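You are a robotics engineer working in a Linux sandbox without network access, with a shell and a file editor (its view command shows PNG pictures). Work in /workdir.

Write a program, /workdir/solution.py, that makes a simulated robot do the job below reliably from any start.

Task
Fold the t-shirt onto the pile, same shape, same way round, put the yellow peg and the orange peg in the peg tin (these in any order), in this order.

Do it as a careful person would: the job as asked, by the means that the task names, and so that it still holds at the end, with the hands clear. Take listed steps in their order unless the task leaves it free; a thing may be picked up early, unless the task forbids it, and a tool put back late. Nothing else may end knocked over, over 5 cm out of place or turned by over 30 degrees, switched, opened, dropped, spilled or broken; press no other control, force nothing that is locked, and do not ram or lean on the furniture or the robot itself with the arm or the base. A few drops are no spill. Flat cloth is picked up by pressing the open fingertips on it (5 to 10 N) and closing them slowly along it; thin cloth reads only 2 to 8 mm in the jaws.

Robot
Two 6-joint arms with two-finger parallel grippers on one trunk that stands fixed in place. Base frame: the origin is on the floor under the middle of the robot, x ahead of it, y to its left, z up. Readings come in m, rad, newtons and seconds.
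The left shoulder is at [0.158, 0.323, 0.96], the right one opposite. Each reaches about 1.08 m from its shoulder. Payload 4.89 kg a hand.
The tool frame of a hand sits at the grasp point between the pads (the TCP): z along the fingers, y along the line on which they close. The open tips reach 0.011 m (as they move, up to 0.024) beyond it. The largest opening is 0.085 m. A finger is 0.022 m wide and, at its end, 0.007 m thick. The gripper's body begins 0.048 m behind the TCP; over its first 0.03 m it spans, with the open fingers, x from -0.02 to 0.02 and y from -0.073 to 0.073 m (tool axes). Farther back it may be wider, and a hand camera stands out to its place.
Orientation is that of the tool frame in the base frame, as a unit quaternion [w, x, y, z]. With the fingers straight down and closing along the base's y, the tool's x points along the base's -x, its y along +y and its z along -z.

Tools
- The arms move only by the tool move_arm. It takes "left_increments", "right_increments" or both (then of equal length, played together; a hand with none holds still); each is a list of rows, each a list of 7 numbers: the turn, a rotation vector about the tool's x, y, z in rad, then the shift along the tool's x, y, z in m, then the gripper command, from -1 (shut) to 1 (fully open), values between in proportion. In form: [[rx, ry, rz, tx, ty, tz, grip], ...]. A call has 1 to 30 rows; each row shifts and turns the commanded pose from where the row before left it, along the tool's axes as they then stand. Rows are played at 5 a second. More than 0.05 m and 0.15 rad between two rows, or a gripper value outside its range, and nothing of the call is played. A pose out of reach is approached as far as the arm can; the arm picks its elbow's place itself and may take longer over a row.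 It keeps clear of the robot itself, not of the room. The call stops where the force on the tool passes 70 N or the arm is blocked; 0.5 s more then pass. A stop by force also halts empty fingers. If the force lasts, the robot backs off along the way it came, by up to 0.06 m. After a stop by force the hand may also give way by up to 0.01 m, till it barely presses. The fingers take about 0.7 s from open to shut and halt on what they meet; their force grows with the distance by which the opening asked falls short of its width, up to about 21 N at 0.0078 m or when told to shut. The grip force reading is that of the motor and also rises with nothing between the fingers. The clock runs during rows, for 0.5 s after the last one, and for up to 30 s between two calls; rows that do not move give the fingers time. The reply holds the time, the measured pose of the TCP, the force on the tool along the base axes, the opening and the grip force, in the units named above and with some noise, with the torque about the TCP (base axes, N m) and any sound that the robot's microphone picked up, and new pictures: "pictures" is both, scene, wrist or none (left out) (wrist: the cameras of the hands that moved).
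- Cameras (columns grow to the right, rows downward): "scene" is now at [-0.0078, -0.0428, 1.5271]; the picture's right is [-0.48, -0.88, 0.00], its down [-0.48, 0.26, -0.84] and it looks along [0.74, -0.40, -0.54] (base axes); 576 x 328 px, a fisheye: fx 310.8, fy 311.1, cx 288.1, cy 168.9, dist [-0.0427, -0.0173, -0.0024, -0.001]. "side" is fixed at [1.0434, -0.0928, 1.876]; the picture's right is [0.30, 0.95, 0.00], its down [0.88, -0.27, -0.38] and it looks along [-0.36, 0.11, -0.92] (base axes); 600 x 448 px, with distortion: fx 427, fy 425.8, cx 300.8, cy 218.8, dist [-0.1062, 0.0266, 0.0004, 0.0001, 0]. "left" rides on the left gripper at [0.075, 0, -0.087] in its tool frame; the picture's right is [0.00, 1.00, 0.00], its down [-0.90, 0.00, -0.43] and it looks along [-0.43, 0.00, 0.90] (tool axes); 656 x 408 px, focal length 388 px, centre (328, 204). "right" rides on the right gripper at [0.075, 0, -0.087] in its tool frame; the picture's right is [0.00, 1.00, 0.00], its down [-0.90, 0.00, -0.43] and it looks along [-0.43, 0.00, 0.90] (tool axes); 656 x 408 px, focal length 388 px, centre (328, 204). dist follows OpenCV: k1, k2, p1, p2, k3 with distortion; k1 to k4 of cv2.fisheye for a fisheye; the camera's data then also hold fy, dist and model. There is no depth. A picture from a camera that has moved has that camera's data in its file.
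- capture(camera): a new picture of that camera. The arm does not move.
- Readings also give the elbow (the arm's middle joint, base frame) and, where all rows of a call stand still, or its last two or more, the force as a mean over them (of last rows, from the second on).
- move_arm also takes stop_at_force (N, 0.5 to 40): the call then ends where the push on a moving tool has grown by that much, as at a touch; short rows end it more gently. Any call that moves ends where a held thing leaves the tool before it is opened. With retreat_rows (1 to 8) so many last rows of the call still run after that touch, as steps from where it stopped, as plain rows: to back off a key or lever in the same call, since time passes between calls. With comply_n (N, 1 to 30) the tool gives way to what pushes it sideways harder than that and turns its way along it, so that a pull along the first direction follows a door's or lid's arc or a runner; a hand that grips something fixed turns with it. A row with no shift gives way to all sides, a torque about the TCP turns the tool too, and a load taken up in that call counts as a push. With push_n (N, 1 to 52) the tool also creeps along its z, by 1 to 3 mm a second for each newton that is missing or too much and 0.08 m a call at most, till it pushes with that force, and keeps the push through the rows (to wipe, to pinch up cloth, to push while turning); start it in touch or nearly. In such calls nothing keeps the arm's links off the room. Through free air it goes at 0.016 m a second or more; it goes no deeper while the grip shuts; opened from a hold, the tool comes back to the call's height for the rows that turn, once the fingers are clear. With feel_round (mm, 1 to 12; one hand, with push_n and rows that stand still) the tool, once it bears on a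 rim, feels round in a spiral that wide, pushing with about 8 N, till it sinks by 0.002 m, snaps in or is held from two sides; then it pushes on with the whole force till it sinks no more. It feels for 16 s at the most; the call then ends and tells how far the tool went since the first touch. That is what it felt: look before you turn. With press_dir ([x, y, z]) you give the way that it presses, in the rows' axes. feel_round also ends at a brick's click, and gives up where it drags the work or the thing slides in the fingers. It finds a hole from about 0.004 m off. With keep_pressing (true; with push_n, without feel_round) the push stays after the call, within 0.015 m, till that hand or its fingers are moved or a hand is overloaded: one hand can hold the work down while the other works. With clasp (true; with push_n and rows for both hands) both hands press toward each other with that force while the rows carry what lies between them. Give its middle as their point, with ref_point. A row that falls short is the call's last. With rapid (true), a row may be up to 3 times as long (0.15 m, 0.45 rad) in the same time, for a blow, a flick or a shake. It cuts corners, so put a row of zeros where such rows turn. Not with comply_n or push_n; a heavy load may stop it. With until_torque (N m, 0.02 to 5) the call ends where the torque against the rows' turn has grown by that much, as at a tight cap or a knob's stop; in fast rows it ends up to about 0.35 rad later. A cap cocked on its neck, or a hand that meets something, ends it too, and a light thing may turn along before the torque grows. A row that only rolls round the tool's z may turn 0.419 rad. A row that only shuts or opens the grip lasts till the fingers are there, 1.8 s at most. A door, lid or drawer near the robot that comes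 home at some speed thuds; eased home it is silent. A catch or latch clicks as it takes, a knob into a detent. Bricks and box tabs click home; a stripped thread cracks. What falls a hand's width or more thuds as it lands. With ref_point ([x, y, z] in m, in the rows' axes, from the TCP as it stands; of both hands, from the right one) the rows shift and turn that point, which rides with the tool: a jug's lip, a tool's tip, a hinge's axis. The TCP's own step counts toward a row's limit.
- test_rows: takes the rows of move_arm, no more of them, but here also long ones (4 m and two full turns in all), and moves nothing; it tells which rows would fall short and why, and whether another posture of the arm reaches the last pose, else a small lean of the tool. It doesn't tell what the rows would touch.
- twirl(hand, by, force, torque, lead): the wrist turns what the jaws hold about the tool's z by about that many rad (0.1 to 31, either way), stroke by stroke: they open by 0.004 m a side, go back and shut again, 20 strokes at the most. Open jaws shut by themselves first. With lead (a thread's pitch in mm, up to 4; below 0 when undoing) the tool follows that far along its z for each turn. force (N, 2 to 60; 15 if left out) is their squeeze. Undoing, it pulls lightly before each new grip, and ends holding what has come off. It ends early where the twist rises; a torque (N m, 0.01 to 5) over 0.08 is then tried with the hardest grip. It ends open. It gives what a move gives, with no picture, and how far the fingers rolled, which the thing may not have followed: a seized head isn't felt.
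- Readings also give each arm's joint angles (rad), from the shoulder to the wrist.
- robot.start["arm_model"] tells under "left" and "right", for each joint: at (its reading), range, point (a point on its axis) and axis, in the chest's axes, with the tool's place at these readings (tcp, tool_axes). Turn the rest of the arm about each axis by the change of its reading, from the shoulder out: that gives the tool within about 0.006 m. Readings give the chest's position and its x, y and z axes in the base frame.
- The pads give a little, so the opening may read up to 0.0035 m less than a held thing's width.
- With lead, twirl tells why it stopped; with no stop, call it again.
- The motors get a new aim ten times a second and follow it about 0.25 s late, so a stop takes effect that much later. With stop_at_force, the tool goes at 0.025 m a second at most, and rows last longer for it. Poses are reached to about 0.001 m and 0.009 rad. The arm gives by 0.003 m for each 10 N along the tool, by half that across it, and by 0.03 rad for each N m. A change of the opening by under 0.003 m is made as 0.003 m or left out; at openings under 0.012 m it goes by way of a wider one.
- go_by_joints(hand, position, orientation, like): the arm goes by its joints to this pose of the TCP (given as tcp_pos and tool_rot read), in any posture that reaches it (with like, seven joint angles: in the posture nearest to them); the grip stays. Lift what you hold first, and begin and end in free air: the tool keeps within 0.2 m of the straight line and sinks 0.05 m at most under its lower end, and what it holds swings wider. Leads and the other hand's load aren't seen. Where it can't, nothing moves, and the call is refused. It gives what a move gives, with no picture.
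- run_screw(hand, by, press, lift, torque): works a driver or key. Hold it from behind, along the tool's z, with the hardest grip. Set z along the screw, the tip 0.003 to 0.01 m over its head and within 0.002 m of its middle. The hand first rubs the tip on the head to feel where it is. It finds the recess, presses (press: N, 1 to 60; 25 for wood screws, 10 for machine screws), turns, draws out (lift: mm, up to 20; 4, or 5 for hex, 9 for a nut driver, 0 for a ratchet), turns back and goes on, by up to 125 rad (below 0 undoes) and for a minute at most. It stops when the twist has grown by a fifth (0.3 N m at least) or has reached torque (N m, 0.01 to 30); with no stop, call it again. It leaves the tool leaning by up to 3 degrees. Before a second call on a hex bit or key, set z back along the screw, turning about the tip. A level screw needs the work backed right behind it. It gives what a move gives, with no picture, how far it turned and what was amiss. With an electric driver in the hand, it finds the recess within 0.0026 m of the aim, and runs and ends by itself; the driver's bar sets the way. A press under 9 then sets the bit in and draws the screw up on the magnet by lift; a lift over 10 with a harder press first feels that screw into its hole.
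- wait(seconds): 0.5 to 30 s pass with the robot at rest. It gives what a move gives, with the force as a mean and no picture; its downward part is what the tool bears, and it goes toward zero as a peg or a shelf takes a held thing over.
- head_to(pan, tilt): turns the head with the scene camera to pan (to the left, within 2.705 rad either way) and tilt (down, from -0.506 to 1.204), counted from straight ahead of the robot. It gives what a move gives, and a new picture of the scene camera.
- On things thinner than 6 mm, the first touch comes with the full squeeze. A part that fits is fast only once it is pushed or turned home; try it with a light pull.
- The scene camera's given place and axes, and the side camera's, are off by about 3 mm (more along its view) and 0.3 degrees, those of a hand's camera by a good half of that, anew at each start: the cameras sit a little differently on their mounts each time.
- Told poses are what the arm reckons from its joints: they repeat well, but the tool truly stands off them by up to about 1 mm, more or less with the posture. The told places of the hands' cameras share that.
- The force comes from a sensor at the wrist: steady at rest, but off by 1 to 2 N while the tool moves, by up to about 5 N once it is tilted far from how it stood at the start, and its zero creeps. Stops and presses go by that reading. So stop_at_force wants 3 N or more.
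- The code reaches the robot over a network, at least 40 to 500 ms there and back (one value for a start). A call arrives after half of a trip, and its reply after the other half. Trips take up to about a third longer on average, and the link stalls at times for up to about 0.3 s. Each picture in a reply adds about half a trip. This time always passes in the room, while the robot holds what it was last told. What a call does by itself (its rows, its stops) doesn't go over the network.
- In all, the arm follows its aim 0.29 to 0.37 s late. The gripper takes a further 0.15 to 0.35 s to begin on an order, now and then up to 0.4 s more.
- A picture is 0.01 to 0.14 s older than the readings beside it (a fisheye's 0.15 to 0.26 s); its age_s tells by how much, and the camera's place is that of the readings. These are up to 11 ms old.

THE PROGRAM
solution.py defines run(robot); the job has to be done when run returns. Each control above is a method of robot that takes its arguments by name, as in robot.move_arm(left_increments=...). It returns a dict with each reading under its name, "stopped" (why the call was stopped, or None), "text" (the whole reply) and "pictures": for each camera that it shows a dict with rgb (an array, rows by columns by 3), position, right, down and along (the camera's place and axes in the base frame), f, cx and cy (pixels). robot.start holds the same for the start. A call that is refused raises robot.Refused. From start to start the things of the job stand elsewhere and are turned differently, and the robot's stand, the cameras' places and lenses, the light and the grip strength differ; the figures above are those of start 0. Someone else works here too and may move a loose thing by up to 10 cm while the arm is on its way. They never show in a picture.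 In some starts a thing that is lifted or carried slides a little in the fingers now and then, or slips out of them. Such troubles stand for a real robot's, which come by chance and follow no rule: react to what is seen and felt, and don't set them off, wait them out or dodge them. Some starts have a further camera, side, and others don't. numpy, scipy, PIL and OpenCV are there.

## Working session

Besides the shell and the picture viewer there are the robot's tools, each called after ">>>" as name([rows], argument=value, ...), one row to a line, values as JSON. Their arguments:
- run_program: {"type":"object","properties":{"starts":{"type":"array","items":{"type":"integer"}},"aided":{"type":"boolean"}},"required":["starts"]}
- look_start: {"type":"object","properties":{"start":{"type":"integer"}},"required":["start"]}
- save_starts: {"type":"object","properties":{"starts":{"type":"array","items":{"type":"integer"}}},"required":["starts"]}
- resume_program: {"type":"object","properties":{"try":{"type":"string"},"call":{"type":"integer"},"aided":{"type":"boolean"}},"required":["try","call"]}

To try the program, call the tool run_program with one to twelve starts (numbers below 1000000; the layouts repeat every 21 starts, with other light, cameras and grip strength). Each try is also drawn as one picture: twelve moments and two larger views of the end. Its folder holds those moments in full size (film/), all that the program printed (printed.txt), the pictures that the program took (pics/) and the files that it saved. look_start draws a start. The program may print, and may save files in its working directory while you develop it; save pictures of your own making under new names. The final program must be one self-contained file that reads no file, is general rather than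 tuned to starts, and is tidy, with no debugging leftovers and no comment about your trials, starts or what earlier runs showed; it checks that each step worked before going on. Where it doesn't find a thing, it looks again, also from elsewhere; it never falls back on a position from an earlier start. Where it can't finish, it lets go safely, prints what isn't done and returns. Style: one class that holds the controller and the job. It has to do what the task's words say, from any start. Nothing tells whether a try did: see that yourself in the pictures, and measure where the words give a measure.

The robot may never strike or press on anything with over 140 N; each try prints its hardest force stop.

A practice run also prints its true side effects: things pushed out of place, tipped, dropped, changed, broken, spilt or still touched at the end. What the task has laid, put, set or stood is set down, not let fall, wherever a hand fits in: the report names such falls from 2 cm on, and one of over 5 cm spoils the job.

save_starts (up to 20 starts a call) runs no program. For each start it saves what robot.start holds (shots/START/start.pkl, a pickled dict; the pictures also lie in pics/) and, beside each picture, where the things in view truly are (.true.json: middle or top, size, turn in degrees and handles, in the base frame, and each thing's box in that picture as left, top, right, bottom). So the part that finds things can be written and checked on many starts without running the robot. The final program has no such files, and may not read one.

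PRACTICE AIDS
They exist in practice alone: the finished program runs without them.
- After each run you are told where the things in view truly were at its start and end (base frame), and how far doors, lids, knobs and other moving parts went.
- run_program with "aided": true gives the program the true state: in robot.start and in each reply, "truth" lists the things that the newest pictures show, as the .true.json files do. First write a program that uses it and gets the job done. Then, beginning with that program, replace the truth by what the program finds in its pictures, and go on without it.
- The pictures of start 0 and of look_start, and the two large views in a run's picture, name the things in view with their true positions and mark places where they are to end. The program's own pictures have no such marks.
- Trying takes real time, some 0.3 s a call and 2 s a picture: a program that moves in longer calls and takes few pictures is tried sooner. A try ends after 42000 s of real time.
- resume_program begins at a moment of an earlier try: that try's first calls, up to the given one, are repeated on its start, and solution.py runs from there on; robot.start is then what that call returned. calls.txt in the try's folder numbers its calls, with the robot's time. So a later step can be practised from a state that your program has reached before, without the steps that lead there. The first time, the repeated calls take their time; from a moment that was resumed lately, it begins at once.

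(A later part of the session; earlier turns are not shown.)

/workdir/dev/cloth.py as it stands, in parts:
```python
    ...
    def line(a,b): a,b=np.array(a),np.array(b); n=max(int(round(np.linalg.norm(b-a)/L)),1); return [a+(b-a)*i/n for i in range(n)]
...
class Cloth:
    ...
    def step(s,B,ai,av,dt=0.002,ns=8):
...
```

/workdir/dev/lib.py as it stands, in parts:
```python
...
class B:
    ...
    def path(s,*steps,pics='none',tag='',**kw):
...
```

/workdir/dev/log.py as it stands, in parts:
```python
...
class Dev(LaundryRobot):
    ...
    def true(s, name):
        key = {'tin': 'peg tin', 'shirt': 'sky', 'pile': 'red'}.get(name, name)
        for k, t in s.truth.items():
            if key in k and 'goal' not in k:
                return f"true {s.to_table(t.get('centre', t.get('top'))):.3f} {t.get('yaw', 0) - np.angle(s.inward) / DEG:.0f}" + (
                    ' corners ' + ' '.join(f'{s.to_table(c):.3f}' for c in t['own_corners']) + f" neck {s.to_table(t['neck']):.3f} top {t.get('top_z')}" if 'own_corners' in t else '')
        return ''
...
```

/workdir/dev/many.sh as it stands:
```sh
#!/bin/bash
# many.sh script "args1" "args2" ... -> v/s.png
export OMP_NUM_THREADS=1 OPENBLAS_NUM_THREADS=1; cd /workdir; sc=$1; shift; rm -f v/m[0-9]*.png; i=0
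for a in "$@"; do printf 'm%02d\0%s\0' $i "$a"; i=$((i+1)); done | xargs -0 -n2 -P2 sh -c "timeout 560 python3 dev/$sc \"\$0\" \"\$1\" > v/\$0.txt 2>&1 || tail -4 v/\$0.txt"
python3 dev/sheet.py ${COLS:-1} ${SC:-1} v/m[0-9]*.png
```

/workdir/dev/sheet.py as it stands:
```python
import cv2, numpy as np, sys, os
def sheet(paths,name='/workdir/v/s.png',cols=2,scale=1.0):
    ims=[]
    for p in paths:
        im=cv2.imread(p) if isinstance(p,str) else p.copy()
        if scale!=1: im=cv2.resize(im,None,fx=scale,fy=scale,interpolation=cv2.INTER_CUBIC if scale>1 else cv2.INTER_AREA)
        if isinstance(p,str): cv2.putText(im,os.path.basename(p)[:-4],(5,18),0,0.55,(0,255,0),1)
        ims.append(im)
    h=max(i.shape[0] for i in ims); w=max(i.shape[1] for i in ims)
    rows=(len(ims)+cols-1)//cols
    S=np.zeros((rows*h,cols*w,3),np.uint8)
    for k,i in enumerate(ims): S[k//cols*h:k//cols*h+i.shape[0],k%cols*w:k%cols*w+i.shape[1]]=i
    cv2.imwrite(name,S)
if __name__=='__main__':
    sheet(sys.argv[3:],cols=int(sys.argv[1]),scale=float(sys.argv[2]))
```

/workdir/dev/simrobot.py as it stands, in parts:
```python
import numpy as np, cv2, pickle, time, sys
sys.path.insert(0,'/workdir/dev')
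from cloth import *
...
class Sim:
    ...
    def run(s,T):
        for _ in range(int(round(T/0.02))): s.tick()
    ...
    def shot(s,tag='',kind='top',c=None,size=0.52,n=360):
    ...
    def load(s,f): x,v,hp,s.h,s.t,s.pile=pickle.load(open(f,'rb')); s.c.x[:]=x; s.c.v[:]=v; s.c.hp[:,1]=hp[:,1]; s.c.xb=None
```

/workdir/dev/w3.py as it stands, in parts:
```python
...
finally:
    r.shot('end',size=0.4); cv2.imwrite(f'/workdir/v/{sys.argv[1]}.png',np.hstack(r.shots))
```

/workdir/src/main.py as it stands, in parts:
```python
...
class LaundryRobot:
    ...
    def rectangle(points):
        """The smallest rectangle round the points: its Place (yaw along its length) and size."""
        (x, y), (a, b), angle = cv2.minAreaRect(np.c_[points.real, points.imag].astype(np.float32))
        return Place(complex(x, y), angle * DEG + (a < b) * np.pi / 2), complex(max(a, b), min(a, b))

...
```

```bash
cd /workdir; cat > dev/y1.py <<'E'
"""Z lay-down on the local model"""
import sys; sys.path[:0]=['/workdir/dev']
from simrobot import *
kw=eval('dict('+sys.argv[2]+')'); MAT={k:kw.pop(k) for k in list(kw) if k in('ell','mu','mut','h','drag','fric','quad','seam','ks','kc','L')}; O=kw.get; MAT.setdefault('mut',0.8); MAT.setdefault('ell',0.02)
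s=Sim(edge=0.3,pile=(0.85,-0.45,0),**MAT); c=s.c; u,v=c.uv.T; h=c.par['h']; F=O('F',0.088); FR=O('FR',F); W=0.43-0.216
r0=0.008; d=v-W; lay=c.side*0.5*h*1.1; ang=np.clip(d/r0,-np.pi/2,np.pi/2); rr=r0+lay; ex=np.maximum(abs(d)-r0*np.pi/2,0)
c.x[:,0]=0.85-0.105+r0-rr*np.cos(ang)+ex; c.x[:,1]=u; c.x[:,2]=ZT+r0+2*h-rr*np.sin(ang); c.xb=None
for H in s.h.values(): H.cp[2]=H.p[2]=H.p1[2]=1.3
s.run(0.5); x=c.x[:,:3]
sel={'left':(abs(u-F)<0.021)&(abs(v-W+O('inn',0.016))<0.012)&(c.side>0),'right':(abs(u-FR)<0.012)&((v<0.0446*(FR-0.045)/0.1+0.019)|(v>0.413))}
X={}; Hd={}
for n in sel:
    k=np.where(sel[n])[0]; m=x[k].mean(0); m[1]=F if n=='left' else FR; X[n]=m[0]; Hd[n]=dict(k=k,p=m.copy(),loc=x[k]-m,R=Rot.identity())
B=np.zeros((8,8,4)); 
def box(k,o,hs,mu,r): B[k,0,:3]=o; B[k,1:4,:3]=np.eye(3); B[k,4,:3]=hs; B[k,7,:3]=mu,0.01,r
box(0,(0.8,0,ZT-0.025),(0.495,1,0.02),c.par['mut'],0.005+h/2); box(1,(0.85,-0.45,ZT+0.011),(0.1085,0.0885,0.025),0.7,0.006+h/2); Bf=al((16,4)); Bf[:]=B[:2].reshape(16,4)
pos=lambda H:H['p']+H['R'].apply(H['loc'])
def tick(upd=lambda:0):
    a={n:pos(H) for n,H in Hd.items()}; upd(); rows=[]
    for n,H in Hd.items():
        b=pos(H)
        for i,k in enumerate(H['k']): rows.append(((k,k,k,0),(1,0,0),a[n][i],(b[i]-a[n][i])/0.02,(0,0,0)))
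    ai=np.array([r[0] for r in rows],np.int32).reshape(-1,4); av=al((max(len(rows),1),4,4))
    if rows: av[:,:,:3]=[r[1:] for r in rows]
    for _ in range(10): c.step(Bf,ai,av)
H=Hd['left']; l0=H['loc'].copy(); du=u[H['k']]-F
for t in np.linspace(0,1,30):
    def f():
        a=t*np.pi/2*0.92; H['loc'][:,1]=du*np.cos(a); H['loc'][:,2]=l0[:,2]+(0.021-abs(du))*np.sin(a)
    tick(f)
lag={n:[H['p'].copy(),H['p'].copy()] for n,H in Hd.items()}
def go(y,z,speed=0.24,t=None,R=None):
    st={n:q[0].copy() for n,q in lag.items()}; g={n:np.array([X[n]+(n=='right')*O('dx',0),y+(n=='right')*O('dy',0),ZT+z+(n=='right')*O('dz',0)]) for n in st}; N=10*(t or int(np.ceil(np.linalg.norm(g['left']-st['left'])/speed/0.2)))
    for i in range(1,N+1):
        def f():
            for n,H in Hd.items():
                lag[n][0]=st[n]+(g[n]-st[n])*i/N; lag[n][1]+=(lag[n][0]-lag[n][1])*0.18; H['p']=H['p']+(lag[n][1]-H['p'])*0.18
            if R is not None: Hd['right']['R']=Rot.from_rotvec(R.as_rotvec()*i/N)
        tick(f)
def sec(tag):
    im=np.zeros((300,240,3),np.uint8); k=750; pt=lambda p:(int(115+(p[1]+0.45)*k),int(290-(p[2]-ZT)*k)); x=c.x
    cv2.rectangle(im,pt((0,-0.45-.0945,ZT)),pt((0,-0.45+.0945,ZT+0.042)),(50,50,150),-1)
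    for v0,col in((0.12,(255,200,100)),(0.2,(100,255,255)),(0.42,(100,255,100))):
        for a,b in c.E[(abs(v[c.E]-v0)<0.0105).all(1)]: cv2.line(im,pt(x[a]),pt(x[b]),col,1,cv2.LINE_AA)
    cv2.putText(im,tag,(3,12),0,0.4,(255,255,255)); s.shots.append(im)
go(0.05,0.15,R=Rot.from_rotvec([0,np.radians(O('lean',60)-90),0])*Rot.from_rotvec([-np.radians(O('roll',0)),0,0])); go(-0.05,0.36); P=O('path',[(0.09,0.31),(-0.02,0.21),(-0.10,0.175),(-0.085,0.14),(-0.02,0.11),(0.035,0.035),(0.06,0.022),(0.08,0.02)])
go(-0.45+P[0][0],0.042+P[0][1]+0.01,0.3); go(-0.45+P[0][0],0.042+P[0][1]+0.01,t=5); out=[]
for i,(a,b) in enumerate(P[1:]):
    go(-0.45+a,0.042+b,O('speed',0.24))
    if i in O('show',(0,2,3,4)): sec(f'{a} {b}')
go(-0.45+a,0.042+b,t=3); sec('end'); Hd.clear()
for _ in range(50): tick()
x=c.x[:,:3]; y=x[:,1]+0.45; e=lambda m:f'{y[m].mean():.3f}'
tag=f'{y.min():.3f} {y.max():.3f} L{np.ptp(x[:,0]):.3f}'; sec(tag)
print(sys.argv[2],'|',tag,'edge hem',e((u<-0.145)&(v>0.4)),'waist',e((u<-0.145)&(abs(v-W)<0.02)),'neck',e((abs(u)<0.01)&(v<0.06)),'top',round(x[:,2].max()-ZT,3))
for kind in('top','below'): s.shot('',kind,c=(0.85,-0.45,ZT),size=0.34,n=300)
cv2.imwrite(f'/workdir/v/{sys.argv[1]}.png',np.hstack(s.shots))
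E
time SC=0.8 dev/many.sh y1.py "ell=0.023,lean=60" "ell=0.023,lean=0" "ell=0.023,lean=-25" "ell=0.023,lean=60,roll=45,FR=0.1" "ell=0.023,lean=0,roll=45,FR=0.1"  "ell=0.015,lean=0"; cat v/m0*.txt
```

```text
ell=0.023,lean=60 | -0.097 0.089 L0.226 edge hem 0.023 waist -0.013 neck -0.020 top 0.09
ell=0.023,lean=0 | -0.092 0.136 L0.224 edge hem 0.003 waist -0.028 neck -0.002 top 0.101
ell=0.023,lean=-25 | -0.100 0.169 L0.229 edge hem 0.005 waist -0.041 neck -0.010 top 0.092
ell=0.023,lean=60,roll=45,FR=0.1 | -0.102 0.086 L0.229 edge hem 0.022 waist -0.013 neck -0.030 top 0.093
ell=0.023,lean=0,roll=45,FR=0.1 | -0.096 0.128 L0.232 edge hem 0.005 waist -0.019 neck -0.022 top 0.089
ell=0.015,lean=0 | -0.096 0.117 L0.226 edge hem -0.003 waist -0.030 neck -0.007 top 0.081
real	0m42.075s
user	1m22.246s
sys	0m0.291s
```

View /workdir/v/s.png

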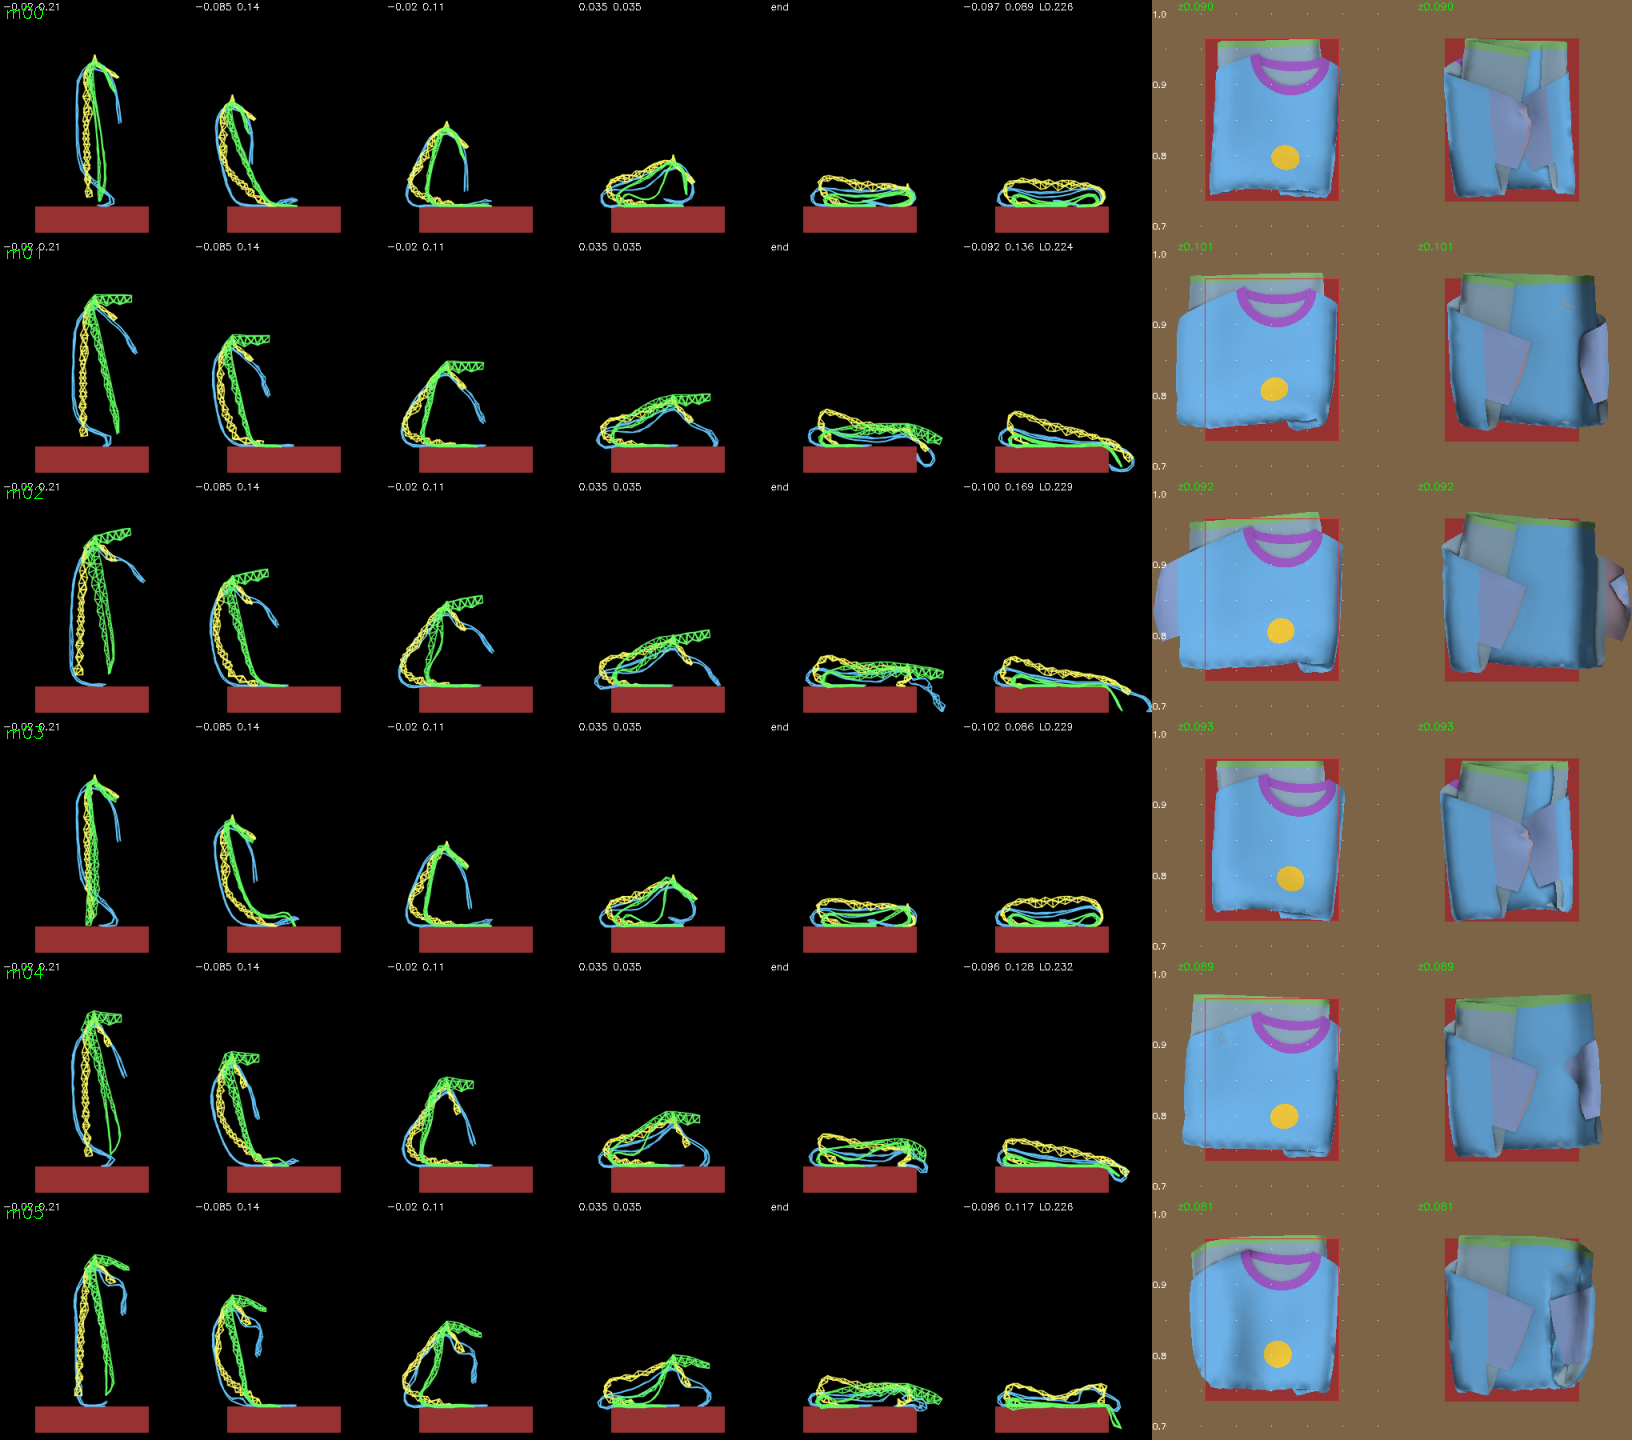

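```bash
cd /workdir; for n in 5 2 6 7 38 15 36; do echo "== $n"; grep -a -v "stops so far" runs/011_start$n/printed.txt | sed -n '/>> final pile/,$p' | grep -a -E ">> push|push_pile|>> packet|!|Stopped" | sed -E 's/own .*\| red/red/; s/move_arm push_pile<push_pile<slide_pile//' | cut -c1-170; done
```

```text
== 5
[89 233.6|4420] >> packet 0.107-0.170j 90 red true 0.079-0.172j -177 white true 0.082-0.179j -179
[89 233.6|4420] >> push 0.109-0.171j -90 -> 0.120-0.237j -91 diff 0.40 dir 0
[90 237.1|4432]  8 R r: 0.092-0.027j z0.008 F[1.  0.4 1.7] o0.0699
[91 239.3|4479]  6  r: 0.106-0.093j z0.008 F[ 1.4 -0.1  1.4] o0.0699
[93 241.7|4491] >> packet 0.117-0.233j 88 red true 0.087-0.234j -178 white true 0.089-0.240j 180
[93 241.7|4491] >> push 0.118-0.234j -92 -> 0.200-0.456j 5 diff 0.84 dir 0
[94 245.6|4502]  10 R r: 0.095-0.089j z0.008 F[ 1.  -0.4  1.6] o0.0705
[95 250.2|4659]  17  r: 0.057-0.495j z0.006 F[ 0.9 -0.8 -0.9] o0.0699
[97 253.2|4670] >> packet 0.197-0.408j 9 red true 0.196-0.433j -78 white true 0.184-0.424j -88
[97 253.2|4670] >> push 0.198-0.406j 9 -> 0.200-0.456j 5 diff 0.23 dir -90
[98 256.8|4697]  9 R r: 0.192-0.279j z0.006 F[ 1.4 -0.1  2. ] o0.0699
[99 258.8|4767]  5  r: 0.203-0.329j z0.007 F[ 1.6 -0.2  1.4] o0.0699
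[101 261.6|4794] >> packet 0.202-0.447j 0 red true 0.199-0.477j -80 white true 0.185-0.470j -91
== 2
[92 195.7|4261] >> packet 0.097-0.290j 91 red true 0.113-0.285j -179 white true 0.120-0.293j -175
[92 195.7|4261] >> push 0.115-0.287j -90 -> 0.231-0.567j 0 diff 0.83 dir 0
[93 198.6|4269]  10 R r: 0.110-0.141j z0.014 F[ 1.  -0.4 -0.9] o0.0703
[94 203.9|4408]  19  r: 0.092-0.572j z0.024 F[13.8  2.4 19.9] o0.0731
[96 205.8|4446] >> packet 0.220-0.529j 4 red true 0.213-0.512j -87 white true 0.168-0.493j -98
[96 205.8|4446] >> push 0.216-0.512j 4 -> 0.231-0.567j 0 diff 0.57 dir -90
[97 209.3|4471]  8 R r: 0.192-0.389j z0.015 F[-2.6 -2.4 15.4] o0.0736
[98 211.8|4534]  6  r: 0.216-0.442j z0.008 F[ 1.5  0.1 -1.2] o0.0692
[100 215.0|4548] >> packet 0.230-0.599j 175 red true 0.226-0.581j -97 white true 0.184-0.551j -108
[100 215.0|4548] >> push 0.229-0.581j -6 -> 0.231-0.541j -0 diff 0.24 dir 90
[101 218.6|4565]  9 R r: 0.232-0.709j z0.008 F[-0.6 -0.4  1.2] o0.0703
[102 220.3|4621]  5  r: 0.246-0.667j z0.008 F[-0.4  0.2  0.6] o0.0703
[104 222.6|4642] >> packet 0.229-0.562j 3 red true 0.222-0.546j -89 white true 0.184-0.534j -105
[104 222.6|4643] >> push 0.225-0.545j 3 -> 0.231-0.567j 0 diff 0.61 dir -90
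[105 225.3|4652]  9 R r: 0.208-0.421j z0.008 F[ 1.4  0.2 -1.1] o0.0703
[106 226.8|4684]  4  r: 0.221-0.442j z0.008 F[ 1.4 -0.2 -1.4] o0.0703
[108 229.1|4694] >> packet 0.239-0.604j 4 red true 0.232-0.587j -88 white true 0.193-0.576j -104
   ! stopped in row 1 (left hand): the force on the tool changed by as much as was asked; the commanded pose now lies on the row's line, as far along as the tool got
== 6
[102 226.2|3915] >> packet 0.083-0.181j 86 red true 0.124-0.194j 178 white true 0.114-0.198j 176
[102 226.2|3916] >> push 0.107-0.192j -89 -> 0.246-0.531j -23 diff 0.48 dir 0
[103 229.6|3923]  10 R r: 0.101-0.045j z0.010 F[ 0.1 -0.7  0.7] o0.0692
[104 234.6|4054]  20  r: 0.110-0.481j z0.011 F[ 2.  -1.7  5.3] o0.0728
[106 236.8|4091] >> packet 0.235-0.477j 176 red true 0.239-0.434j -93 white true 0.204-0.431j -106
[106 236.8|4091] >> push 0.246-0.453j 0 -> 0.224-0.631j -7 diff 0.16 dir -90
[107 240.0|4098]  9 R r: 0.257-0.326j z0.009 F[-0.1 -1.   0.4] o0.0704
[108 243.0|4166]  10  r: 0.250-0.505j z0.009 F[ 0.3 -1.4  0.2] o0.0704
[110 245.5|4174] >> packet 0.204-0.673j 170 red true 0.214-0.628j -100 white true 0.179-0.618j -113
[110 245.5|4174] >> push 0.217-0.651j -6 -> 0.246-0.531j -23 diff 0.19 dir 90
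[111 248.6|4182]  9 R r: 0.191-0.776j z0.009 F[0.1 0.5 0.2] o0.07
[112 251.8|4246]  11  r: 0.185-0.643j z0.009 F[0.6 1.3 1.2] o0.07
[114 254.1|4268] >> packet 0.209-0.563j 163 red true 0.224-0.521j -106 white true 0.191-0.508j -118
[114 254.1|4268] >> push 0.226-0.543j -12 -> 0.214-0.630j 2 diff 0.22 dir -90
[115 257.3|4286]  9 R r: 0.240-0.414j z0.010 F[1.  0.9 4.8] o0.0704
[116 259.6|4339]  7  r: 0.197-0.504j z0.009 F[ 0.6 -1.4 -0.1] o0.07
[118 262.0|4352] >> packet 0.205-0.678j 176 red true 0.211-0.633j -94 white true 0.178-0.633j -107
[118 262.0|4352] >> push 0.216-0.655j 0 -> 0.217-0.621j -10 diff 0.63 dir 90
[119 265.0|4360]  8 R r: 0.172-0.783j z0.008 F[0.2 0.5 1.1] o0.0704
[120 267.4|4414]  7  r: 0.152-0.739j z0.009 F[0.  0.9 0.4] o0.0704
[122 270.0|4433] >> packet 0.200-0.656j 175 red true 0.206-0.611j -95 white true 0.173-0.611j -107
[122 270.0|4433] >> push 0.212-0.632j -1 -> 0.246-0.531j -23 diff 0.52 dir 90
[123 273.4|4444]  10 R r: 0.174-0.759j z0.009 F[ 0.2 -0.1  0.8] o0.0692
[124 276.1|4519]  9  r: 0.164-0.634j z0.009 F[0.6 1.3 1.3] o0.0692
[126 279.2|4546] >> packet 0.210-0.553j 168 red true 0.220-0.512j -99 white true 0.188-0.507j -111
[126 279.2|4546] >> push 0.224-0.531j -7 -> 0.181-0.661j -12 diff 0.34 dir -90
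[127 282.3|4556]  9 R r: 0.259-0.406j z0.009 F[ 0.6 -0.9  0.8] o0.0704
[128 285.0|4630]  9  r: 0.226-0.540j z0.009 F[-0.1 -1.6 -0.3] o0.0704
[130 287.4|4641] >> packet 0.165-0.697j 165 red true 0.178-0.655j -103 white true 0.146-0.647j -115
Stopped: the pile would not go where it should. Not done: putting the pile and the tin back; putting the pegs in the tin.
== 7
[103 215.0|3737] >> packet 0.123-0.243j 90 red true 0.109-0.252j -178 white true 0.108-0.259j -179
[103 215.0|3737] >> push 0.112-0.249j -88 -> 0.230-0.539j -4 diff 0.82 dir 0
[104 218.1|3744]  10 R r: 0.107-0.103j z0.011 F[0.2 0.8 3. ] o0.0696
[105 222.7|3863]  19  r: 0.089-0.531j z0.023 F[14.3  0.9 28. ] o0.0723
[107 224.7|3902] >> packet 0.212-0.462j 3 red true 0.212-0.475j -86 white true 0.187-0.471j -97
[107 224.7|3903] >> push 0.218-0.474j 5 -> 0.230-0.539j -4 diff 0.40 dir -90
[108 227.6|3923]  9 R r: 0.206-0.347j z0.010 F[0.3 1.  3.2] o0.0699
[109 229.7|3988]  6  r: 0.238-0.412j z0.010 F[0.6 1.2 2.7] o0.0699
[111 232.1|4001] >> packet 0.226-0.531j 178 red true 0.226-0.546j -91 white true 0.201-0.542j -102
   ! stopped in row 1 (left hand): the force on the tool changed by as much as was asked; the commanded pose now lies on the row's line, as far along as the tool got
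== 38
[81 170.1|3240] >> packet 0.115-0.209j 6 red true 0.112-0.206j -175 white true 0.107-0.217j -178
[81 170.1|3240] >> push 0.108-0.209j -83 -> 0.181-0.501j -36 diff 0.66 dir 0
[82 172.9|3248]  10 R r: 0.096-0.062j z0.010 F[1.2 0.4 0.3] o0.0703
[83 176.9|3366]  16  r: 0.067-0.410j z0.010 F[0.6 0.1 1.1] o0.0703
[85 178.7|3382] >> packet 0.213-0.469j 63 red true 0.208-0.463j -116 white true 0.190-0.448j -123
[85 178.7|3382] >> push 0.209-0.475j -26 -> 0.241-0.385j 0 diff 0.42 dir 90
[86 181.2|3389]  8 R r: 0.181-0.602j z0.009 F[-1.3 -0.1  0.2] o0.0701
[87 183.8|3459]  10  r: 0.271-0.511j z0.010 F[-0.6  0.8  0.1] o0.0701
[89 186.2|3469] >> packet 0.237-0.386j 179 red true 0.232-0.385j -90 white true 0.214-0.389j -99
== 15
[105 214.1|3565] >> packet 0.096-0.200j 3 red true 0.108-0.201j -179 white true 0.108-0.201j 179
[105 214.1|3565] >> push 0.109-0.201j -90 -> 0.119-0.372j -93 diff 0.20 dir 0
[106 216.6|3571]  8 R r: 0.101-0.055j z0.009 F[-0.5  0.4  1.1] o0.0705
[107 219.1|3640]  9  r: 0.119-0.225j z0.009 F[-0.9  0.1  1.2] o0.0693
[109 222.2|3667] >> packet 0.115-0.371j 9 red true 0.132-0.371j -172 white true 0.140-0.364j -174
[109 222.2|3667] >> push 0.128-0.371j -85 -> 0.184-0.579j -11 diff 0.93 dir 0
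[110 224.9|3674]  9 R r: 0.103-0.226j z0.009 F[-0.5  0.5  1.9] o0.0699
[111 228.6|3782]  15  r: 0.039-0.560j z0.008 F[0.  0.2 1.2] o0.0699
[113 230.3|3799] >> packet 0.193-0.570j 168 red true 0.200-0.558j -102 white true 0.193-0.558j -104
[113 230.3|3799] >> push 0.198-0.558j -15 -> 0.184-0.579j -11 diff 0.87 dir -90
[114 233.1|3806]  9 R r: 0.246-0.440j z0.009 F[-0.8 -0.2  1.1] o0.0699
[115 234.8|3842]  5  r: 0.224-0.458j z0.008 F[-0.5 -0.2  0.9] o0.0699
[117 237.2|3881] >> packet 0.177-0.590j 167 red true 0.184-0.582j -102 white true 0.177-0.582j -104
   ! stopped in row 1 (left hand): the force on the tool changed by as much as was asked; the commanded pose now lies on the row's line, as far along as the tool got
   ! left hand out of reach, approached as far as the arm can: row 6 (row 6: the arm would meet the other arm; short by 0.077 m and 0.07 rad)
   ! left hand out of reach, approached as far as the arm can: row 1 (row 1: the arm would meet the other arm; short by 0.039 m and 0.035 rad)
   ! left hand out of reach, approached as far as the arm can: row 6 (row 6: the arm would meet the other arm; short by 0.008 m and 0.0 rad)
== 36
[117 229.4|3477] >> packet 0.119-0.203j 91 red true 0.110-0.199j 179 white true 0.112-0.212j 177
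[117 229.4|3477] >> push 0.107-0.200j -91 -> 0.197-0.443j -10 diff 0.68 dir 0
[118 232.4|3485]  10 R r: 0.093-0.052j z0.008 F[-0.3  1.1 -0.1] o0.0705
[119 236.6|3612]  17  r: 0.053-0.434j z0.010 F[-1.  -0.6 -0.4] o0.0705
[121 238.5|3618] >> packet 0.209-0.423j 169 red true 0.200-0.421j -101 white true 0.207-0.419j -105
[121 238.5|3618] >> push 0.204-0.434j -13 -> 0.186-0.582j -11 diff 0.22 dir -90
[122 241.3|3624]  9 R r: 0.226-0.307j z0.009 F[-0.8  0.2  0.1] o0.0699
[123 243.9|3690]  9  r: 0.204-0.455j z0.009 F[-0.1  0.7 -0.4] o0.0699
[125 246.2|3697] >> packet 0.186-0.581j 172 red true 0.179-0.578j -98 white true 0.187-0.579j -102
   ! stopped in row 1 (left hand): the force on the tool changed by as much as was asked; the commanded pose now lies on the row's line, as far along as the tool got
```

```bash
cd /workdir; python - <<'E'
import json,glob
for f in sorted(glob.glob('shots/5/pics/*.true.json')):
    for t in json.load(open(f))['things']:
        if 'red' in t['name'] or 'white' in t['name']: print(f,t)
E
python dev/stage.py 011 side_look 0,1 4 0.7 5 2 6 7; tail -30 runs/011_start5/printed.txt | cut -c1-300
```

```text
[114 284.5|4872] >> yellow peg 0.067+0.459j -79 true 0.067+0.458j -78
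[115 288.1|4879] move_arm carry<move_peg<move_peg 9 R l: 0.066+0.460j z0.003 F[ 0.1 -0.5  0. ] o0.0423
[116 290.7|4887] move_arm carry<move_peg<move_peg 5  l: 0.066+0.460j z0.003 F[-0.6 -0.3  0.2] o0.0156
[117 293.9|4896] move_arm carry<move_peg<move_peg 11  l: 0.173+0.200j z0.028 F[-0.1  0.   0.3] o0.0156
[118 295.8|4901] move_arm carry<move_peg<move_peg 1  l: 0.173+0.200j z0.008 F[-0.5 -0.1  2.2] o0.0156
[119 298.4|4907] move_arm carry<move_peg<move_peg 6  l: 0.173+0.200j z0.090 F[-0.2 -0.7 -0.6] o0.0273
[119 298.4|4907] >> moved yellow peg 0.067+0.459j -> 0.173+0.200j True
[120 300.2|4911] move_arm look_at<look_at<inspect 4 R l: 0.170+0.201j z0.200 F[-0.6 -0.3  0. ] o0.0852 r: -0.247-0.420j z0.297 F[ 0.4 -0.4  0.5] o0.0852
[121 300.2|4914] capture look_at<look_at<inspect left 
[121 300.2|4914] >> tin 0.194+0.194j 127 size 0.141+0.091j true 0.194+0.193j -53
[121 300.2|4914] >> in tin yellow peg True true 0.173+0.201j -52
[122 302.4|4919] move_arm look_at<look_at<inspect 2  l: 0.170+0.201j z0.200 F[-0.5 -0.6  0. ] o0.0852 r: -0.247-0.420j z0.297 F[ 0.6 -0.5  0.4] o0.0852
[123 302.4|4921] capture look_at<look_at<inspect left 
[123 302.4|4921] >> tin 0.194+0.194j 127 size 0.141+0.091j true 0.194+0.193j -53
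[123 302.4|4921] >> in tin orange peg False true 0.246+0.541j -178
[124 305.1|4929] move_arm look_at<look_at<inspect 4 R l: 0.213+0.537j z0.199 F[-0.3 -0.5  0.3] o0.0852 r: -0.247-0.420j z0.297 F[ 0.  -0.8  0.4] o0.0852
[125 305.1|4932] capture look_at<look_at<inspect left 
[125 305.1|4932] >> orange peg 0.246+0.544j 2 true 0.246+0.541j -178
[126 307.8|4940] move_arm carry<move_peg<move_peg 5 R l: 0.245+0.544j z0.004 F[-0.1 -0.3  0.1] o0.0417
[127 310.3|4950] move_arm carry<move_peg<move_peg 5  l: 0.245+0.544j z0.004 F[-0.1 -0.8 -0.4] o0.0156
[128 313.7|4966] move_arm carry<move_peg<move_peg 12  l: 0.217+0.188j z0.028 F[-0.2 -0.2  0.5] o0.0156
[129 315.6|4972] move_arm carry<move_peg<move_peg 1  l: 0.217+0.188j z0.006 F[-0.5 -0.3  1.2] o0.0156
[130 318.2|4982] move_arm carry<move_peg<move_peg 6  l: 0.217+0.188j z0.089 F[-0.1 -0.2 -0.6] o0.0273
[130 318.2|4982] >> moved orange peg 0.246+0.544j -> 0.216+0.188j True
[131 320.7|4989] move_arm look_at<look_at<inspect 4 R l: 0.170+0.201j z0.199 F[ 0.   0.  -0.2] o0.0852 r: -0.247-0.420j z0.297 F[ 0.5 -0.1  0.2] o0.0852
[132 320.7|4991] capture look_at<look_at<inspect left 
[132 320.7|4991] >> tin 0.196+0.195j 127 size 0.141+0.091j true 0.196+0.194j -52
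[132 320.7|4991] >> in tin orange peg True true 0.219+0.188j 130
[133 323.6|4998] move_arm rest<stand_back<do_job 5 R l: -0.257+0.419j z0.299 F[-0.7 -0.2  0. ] o0.0852 r: -0.247-0.420j z0.297 F[ 0.2 -0.5  0.3] o0.0852
                                                                                                                                                                                                                                                                                                            
```

View /workdir/v/s.png

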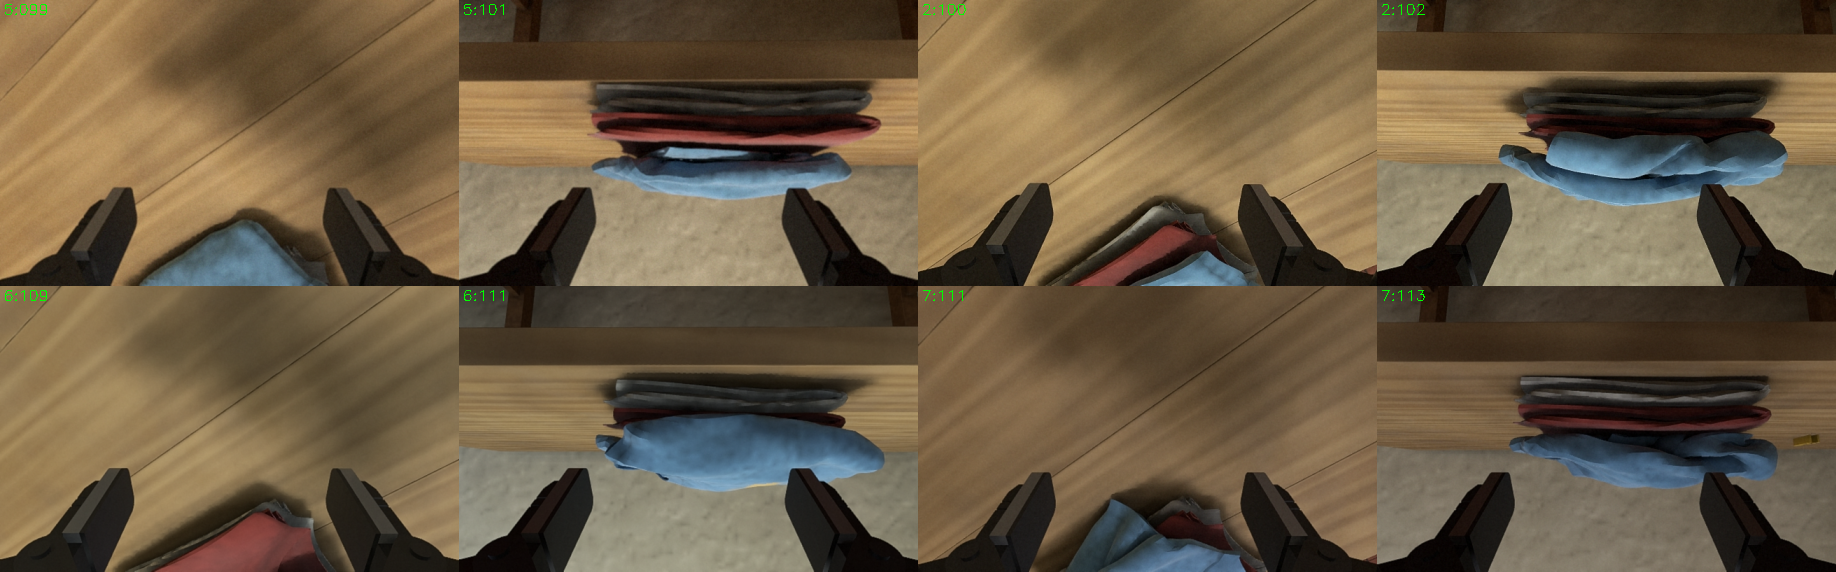

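```bash
cd /workdir; python - <<'E'
import json,glob
seen=set()
for n in (0,2,6,7,13):
  for f in sorted(glob.glob(f'shots/{n}/pics/*.true.json')):
    for t in json.load(open(f))['things']:
        if (n,t['name']) not in seen and ('red' in t['name'] or 'white' in t['name'] or n==0): seen.add((n,t['name'])); print(n,{k:v for k,v in t.items() if k!='box'})
E
for n in 5 2 6 7 38 15 36 32; do echo "== $n"; grep -a -E ">> push|push_pile|>> see pile|>> pile|>> waist" runs/011_start$n/printed.txt | sed '/>> waist/,$d' | sed -E 's/move_arm push_pile<push_pile<slide_pile//' | cut -c1-120; done
```

```text
0 {'name': 'sky blue t-shirt', 'centre': [0.887, -0.328, 0.766], 'corners': [[0.962, -0.439, 0.747], [0.946, -0.229, 0.748], [0.787, -0.267, 0.745], [0.808, -0.389, 0.771]], 'top_z': 0.813, 'own_corners': [[0.903, -0.338, 0.741], [0.883, -0.274, 0.741], [0.87, -0.234, 0.745], [0.934, -0.414, 0.741]], 'lies_open': 0.24, 'neck': [0.914, -0.216, 0.741]}
0 {'name': 'yellow peg', 'centre': [1.012, 0.033, 0.748], 'size': [0.074, 0.018, 0.016], 'yaw': 162.0, 'tilt': 0, 'foot_top_z': [0.74, 0.756]}
0 {'name': 'peg tin', 'top': [0.823, 0.038, 0.744], 'size': [0.13, 0.08], 'yaw': -107.0}
0 {'name': 'orange peg', 'centre': [0.934, 0.26, 0.748], 'size': [0.074, 0.018, 0.016], 'yaw': 30.0, 'tilt': 0, 'foot_top_z': [0.74, 0.756]}
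== 5
[9 19.5|56] >> pile 0.199-0.456j 4.5 size 0.216+0.180j h 0.0354 true 0.201-0.455j -84
[46 103.3|1282] >> see pile 0.200-0.456j 5.4 true 0.201-0.455j -84
[46 103.3|1282] >> push 0.200-0.456j 5 -> 0.217-0.341j -40 diff 0.85 dir 90
[47 107.2|1290]  10 R r: 0.153-0.587j z0.006 F[-0.4 -0.3 -1.1] o0.0705
[48 110.2|1304]  10  r: 0.091-0.400j z0.008 F[-0.3 -0.5 -1.3] o0.0705
[50 112.6|1312] >> see pile 0.220-0.333j -36.7 true 0.219-0.335j -126
[50 112.6|1312] >> push 0.220-0.333j -37 -> 0.110-0.175j -90 diff 0.67 dir -180
[51 115.8|1320]  7 R r: 0.316-0.447j z0.007 F[0.7 0.3 0.3] o0.0699
[52 120.2|1340]  17  r: 0.076-0.319j z0.008 F[-0.8  0.4 -1. ] o0.0699
[54 123.2|1351] >> see pile 0.101-0.167j -79.4 true 0.097-0.168j -169
[54 123.2|1351] >> push 0.101-0.167j -79 -> 0.118-0.228j -82 diff 0.25 dir 0
[55 126.8|1372]  9 R r: 0.068-0.027j z0.009 F[1.6 0.1 2.1] o0.0699
[56 129.1|1424]  6  r: 0.091-0.088j z0.008 F[ 1.4 -0.4  1.4] o0.0699
[58 131.7|1445] >> see pile 0.118-0.226j -79.5 true 0.115-0.226j -170
[58 131.7|1445] >> push 0.118-0.226j -80 -> 0.110-0.175j -90 diff 0.54 dir -180
[59 135.3|1453]  9 R r: 0.117-0.374j z0.007 F[-0.7  0.1 -0.9] o0.0699
[60 137.6|1474]  6  r: 0.083-0.319j z0.008 F[-0.3  0.  -1.1] o0.0699
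[62 140.2|1483] >> see pile 0.109-0.171j -90.0 true 0.103-0.170j -177
== 2
[9 15.2|42] >> pile 0.231-0.567j 0.0 size 0.217+0.180j h 0.0365 true 0.232-0.564j -91
[53 96.2|1333] >> see pile 0.231-0.567j 0.0 true 0.232-0.564j -91
[53 96.2|1334] >> push 0.231-0.567j 0 -> 0.253-0.374j -24 diff 0.23 dir 90
[54 99.2|1341]  10 R r: 0.227-0.694j z0.011 F[-1.  -0.2  1.2] o0.07
[55 102.0|1356]  11  r: 0.199-0.487j z0.012 F[ 0.  -0.5  0.6] o0.07
[57 104.3|1363] >> see pile 0.249-0.372j -20.7 true 0.252-0.372j -110
[57 104.3|1363] >> push 0.249-0.372j -21 -> 0.166-0.498j -64 diff 0.39 dir -90
[58 106.8|1370]  8 R r: 0.319-0.264j z0.013 F[ 0.7  0.2 -0.4] o0.07
[59 110.1|1386]  13  r: 0.291-0.468j z0.012 F[-0.7  0.2  0.4] o0.07
[61 112.2|1393] >> see pile 0.170-0.492j -65.3 true 0.170-0.492j -155
[61 112.2|1393] >> push 0.170-0.492j -65 -> 0.110-0.285j -90 diff 0.21 dir -180
[62 114.7|1399]  8 R r: 0.221-0.628j z0.011 F[-1.   0.3  1.8] o0.07
[63 117.8|1413]  12  r: 0.101-0.430j z0.012 F[-1.  -0.5  0.8] o0.07
[65 120.3|1421] >> see pile 0.115-0.287j -90.0 true 0.112-0.285j -179
== 6
[9 18.3|51] >> pile 0.246-0.530j -23.1 size 0.220+0.183j h 0.0402 true 0.250-0.533j -113
[63 125.9|1440] >> see pile 0.246-0.531j -22.8 true 0.250-0.533j -113
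[63 125.9|1440] >> push 0.246-0.531j -23 -> 0.110-0.195j -90 diff 0.98 dir 180
[64 128.6|1448]  7 R r: 0.362-0.625j z0.009 F[0.6 0.8 1.4] o0.07
[65 134.4|1477]  24  r: 0.069-0.339j z0.010 F[0.  1.1 0.7] o0.07
[67 137.1|1487] >> see pile 0.085-0.183j -75.3 true 0.087-0.186j -166
[67 137.1|1487] >> push 0.085-0.183j -75 -> 0.113-0.309j -90 diff 0.21 dir 0
[68 140.3|1503]  9 R r: 0.058-0.039j z0.010 F[ 0.3 -1.   0.5] o0.07
[69 143.1|1517]  9  r: 0.122-0.163j z0.009 F[ 0.3 -1.   0.3] o0.07
[71 145.6|1527] >> see pile 0.113-0.301j -86.5 true 0.115-0.304j -177
[71 145.6|1527] >> push 0.113-0.301j -86 -> 0.110-0.195j -90 diff 0.11 dir 180
[72 148.9|1535]  9 R r: 0.116-0.446j z0.009 F[0.1 0.9 1.1] o0.07
[73 151.2|1545]  7  r: 0.104-0.340j z0.009 F[0.  0.9 0.6] o0.07
[75 153.5|1553] >> see pile 0.107-0.192j -89.1 true 0.107-0.194j -179
== 7
[9 15.4|50] >> pile 0.230-0.539j -4.1 size 0.219+0.180j h 0.0406 true 0.231-0.540j -95
[56 97.2|1178] >> see pile 0.230-0.539j -3.8 true 0.231-0.540j -95
[56 97.2|1178] >> push 0.230-0.539j -4 -> 0.276-0.413j -18 diff 0.39 dir 90
[57 100.1|1186]  9 R r: 0.194-0.663j z0.009 F[-1.  -0.4 -1.5] o0.0699
[58 102.8|1199]  9  r: 0.211-0.525j z0.010 F[-1.3 -0.3 -1. ] o0.0699
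[60 105.0|1207] >> see pile 0.267-0.407j -14.3 true 0.269-0.409j -104
[60 105.0|1207] >> push 0.267-0.407j -14 -> 0.273-0.374j -20 diff 0.29 dir 90
[61 107.7|1215]  8 R r: 0.228-0.528j z0.010 F[-1.3 -0.7 -1.3] o0.0699
[62 109.5|1224]  5  r: 0.224-0.490j z0.010 F[-0.9 -0.9 -1.4] o0.0705
[64 111.8|1232] >> see pile 0.269-0.372j -15.3 true 0.272-0.374j -106
[64 111.8|1232] >> push 0.269-0.372j -15 -> 0.110-0.250j -90 diff 0.94 dir -180
[65 114.3|1239]  7 R r: 0.399-0.451j z0.009 F[-1.6 -1.3  2.8] o0.0699
[66 119.0|1264]  20  r: 0.071-0.395j z0.010 F[-1.4  0.6 -1.2] o0.0699
[68 121.6|1274] >> see pile 0.093-0.243j -77.0 true 0.092-0.246j -167
[68 121.6|1274] >> push 0.093-0.243j -77 -> 0.113-0.365j -91 diff 0.23 dir 0
[69 124.5|1297]  9 R r: 0.074-0.099j z0.010 F[-0.5  0.9  3.4] o0.0699
[70 126.9|1358]  8  r: 0.127-0.221j z0.010 F[0.1 0.3 2.9] o0.0699
[72 129.2|1378] >> see pile 0.117-0.361j -89.5 true 0.114-0.362j -177
[72 129.2|1378] >> push 0.117-0.361j -90 -> 0.110-0.250j -90 diff 0.15 dir -180
[73 132.1|1385]  9 R r: 0.124-0.506j z0.009 F[-0.8 -0.4 -1.5] o0.0699
[74 134.4|1415]  7  r: 0.116-0.395j z0.010 F[-1.3  0.4 -1.6] o0.0699
[76 136.9|1424] >> see pile 0.112-0.249j -88.3 true 0.109-0.252j -178
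== 38
[9 16.4|51] >> pile 0.241-0.385j 0.9 size 0.220+0.183j h 0.0400 true 0.244-0.383j -89
[42 79.3|1167] >> see pile 0.241-0.385j 0.0 true 0.244-0.383j -89
[42 79.3|1167] >> push 0.241-0.385j 0 -> 0.105-0.375j -29 diff 0.40 dir -180
[43 81.6|1173]  7 R r: 0.387-0.403j z0.011 F[1.  1.1 1.3] o0.0703
[44 85.3|1190]  15  r: 0.224-0.462j z0.011 F[-0.9  0.7 -0.6] o0.0703
[46 87.3|1198] >> see pile 0.095-0.368j -26.2 true 0.096-0.368j -116
[46 87.3|1198] >> push 0.095-0.368j -26 -> 0.224-0.455j -51 diff 0.33 dir 0
[47 89.4|1206]  6 R r: -0.028-0.289j z0.009 F[0.9 0.8 1.4] o0.0703
[48 92.1|1219]  10  r: 0.146-0.332j z0.010 F[1.8 0.2 0.1] o0.0703
[50 94.0|1226] >> see pile 0.223-0.453j -45.6 true 0.225-0.451j -136
[50 94.0|1226] >> push 0.223-0.453j -46 -> 0.110-0.210j -90 diff 0.41 dir -180
[51 96.3|1233]  7 R r: 0.311-0.572j z0.010 F[0.7 0.1 0.4] o0.0703
[52 100.8|1256]  19  r: 0.089-0.356j z0.010 F[-1.7  0.6 -0.2] o0.0703
[54 103.2|1265] >> see pile 0.108-0.209j -83.2 true 0.107-0.207j -174
== 15
[9 14.3|44] >> pile 0.183-0.580j -10.5 size 0.219+0.180j h 0.0403 true 0.188-0.580j -102
[62 118.1|1540] >> see pile 0.184-0.579j -11.3 true 0.188-0.580j -102
[62 118.1|1540] >> push 0.184-0.579j -11 -> 0.253-0.320j -31 diff 0.26 dir 90
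[63 120.9|1548]  9 R r: 0.162-0.703j z0.008 F[-0.2 -0.4  0.4] o0.0699
[64 124.3|1563]  14  r: 0.191-0.428j z0.009 F[-0.5  0.3  0.5] o0.0699
[66 127.1|1573] >> see pile 0.252-0.316j -27.8 true 0.256-0.317j -118
[66 127.1|1573] >> push 0.252-0.316j -28 -> 0.110-0.200j -90 diff 0.65 dir -180
[67 129.4|1579]  7 R r: 0.367-0.409j z0.010 F[0.1 0.1 1.3] o0.0699
[68 133.7|1601]  18  r: 0.080-0.345j z0.009 F[-0.1  1.1  0.4] o0.0699
[70 136.1|1609] >> see pile 0.095-0.190j -78.5 true 0.097-0.190j -169
[70 136.1|1609] >> push 0.095-0.190j -79 -> 0.113-0.314j -91 diff 0.20 dir 0
[71 138.9|1627]  9 R r: 0.075-0.045j z0.009 F[0.1 0.9 1. ] o0.0699
[72 141.1|1663]  8  r: 0.125-0.169j z0.008 F[-0.3  0.2  0.5] o0.0699
[74 143.6|1671] >> see pile 0.120-0.312j -84.8 true 0.122-0.313j -175
[74 143.6|1671] >> push 0.120-0.312j -85 -> 0.110-0.200j -90 diff 0.10 dir -180
[75 146.3|1676]  9 R r: 0.131-0.456j z0.008 F[ 0.  -0.4  0.3] o0.0699
[76 148.6|1684]  8  r: 0.107-0.345j z0.009 F[-0.5  0.6  0.6] o0.0699
[78 150.8|1691] >> see pile 0.109-0.201j -90.0 true 0.108-0.201j -179
== 36
[15 23.3|67] >> pile 0.185-0.582j -11.3 size 0.218+0.180j h 0.0400 true 0.189-0.581j -102
[74 133.2|1368] >> see pile 0.186-0.582j -11.3 true 0.189-0.581j -102
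[74 133.2|1368] >> push 0.186-0.582j -11 -> 0.253-0.325j -31 diff 0.27 dir 90
[75 136.0|1375]  9 R r: 0.164-0.706j z0.010 F[-0.8 -1.1  1.4] o0.0696
[76 139.6|1391]  14  r: 0.191-0.433j z0.009 F[-0.8 -0.8  0.6] o0.0699
[78 141.6|1398] >> see pile 0.254-0.326j -27.3 true 0.256-0.326j -117
[78 141.6|1399] >> push 0.254-0.326j -27 -> 0.110-0.205j -90 diff 0.62 dir -180
[79 144.1|1405]  7 R r: 0.370-0.419j z0.009 F[-1.  -0.5  0.4] o0.0705
[80 148.4|1426]  18  r: 0.081-0.349j z0.010 F[-0.2  0.   1.4] o0.0705
[82 151.0|1434] >> see pile 0.100-0.198j -78.2 true 0.099-0.197j -168
[82 151.0|1434] >> push 0.100-0.198j -78 -> 0.177-0.192j -85 diff 0.22 dir 90
[83 153.3|1440]  6 R r: -0.026-0.207j z0.009 F[-0.6 -0.8  0. ] o0.0705
[84 155.3|1448]  6  r: 0.052-0.188j z0.009 F[-0.6 -0.4  0. ] o0.0705
[86 157.1|1455] >> see pile 0.177-0.185j -79.9 true 0.175-0.184j -170
[86 157.1|1455] >> push 0.177-0.185j -80 -> 0.110-0.205j -90 diff 0.48 dir -90
[87 159.6|1461]  7 R r: 0.302-0.160j z0.009 F[-0.9 -1.1  0.4] o0.0705
[88 162.1|1471]  9  r: 0.238-0.202j z0.009 F[-1.   0.2 -0.1] o0.0705
[90 164.1|1478] >> see pile 0.107-0.200j -90.9 true 0.106-0.199j 179
== 32
[9 15.1|48] >> pile 0.208-0.468j 2.9 size 0.218+0.181j h 0.0404 true 0.207-0.465j -87
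[46 88.9|1705] >> see pile 0.208-0.468j 3.2 true 0.207-0.465j -87
[46 88.9|1705] >> push 0.208-0.468j 3 -> 0.253-0.317j -21 diff 0.43 dir 90
[47 91.9|1712]  10 R r: 0.184-0.598j z0.010 F[-0.7  0.5  0.7] o0.0692
[48 94.7|1724]  10  r: 0.178-0.426j z0.009 F[-1.   0.5  0.1] o0.0692
[50 96.9|1731] >> see pile 0.247-0.314j -17.9 true 0.245-0.313j -108
[50 96.9|1731] >> push 0.247-0.314j -18 -> 0.166-0.442j -63 diff 0.46 dir -90
[51 99.5|1737]  8 R r: 0.316-0.205j z0.008 F[-0.4  0.2  0.5] o0.0704
[52 102.9|1752]  13  r: 0.293-0.414j z0.009 F[0.2 0.3 0.1] o0.0704
[54 105.0|1761] >> see pile 0.164-0.434j -65.9 true 0.161-0.432j -156
[54 105.0|1761] >> push 0.164-0.434j -66 -> 0.110-0.250j -90 diff 0.22 dir -180
[55 107.6|1768]  8 R r: 0.212-0.572j z0.009 F[-0.5  1.4  0.6] o0.07
[56 110.6|1783]  11  r: 0.099-0.395j z0.008 F[-0.3  0.9 -0.1] o0.07
[58 113.2|1792] >> see pile 0.119-0.255j -90.0 true 0.114-0.253j -180
```

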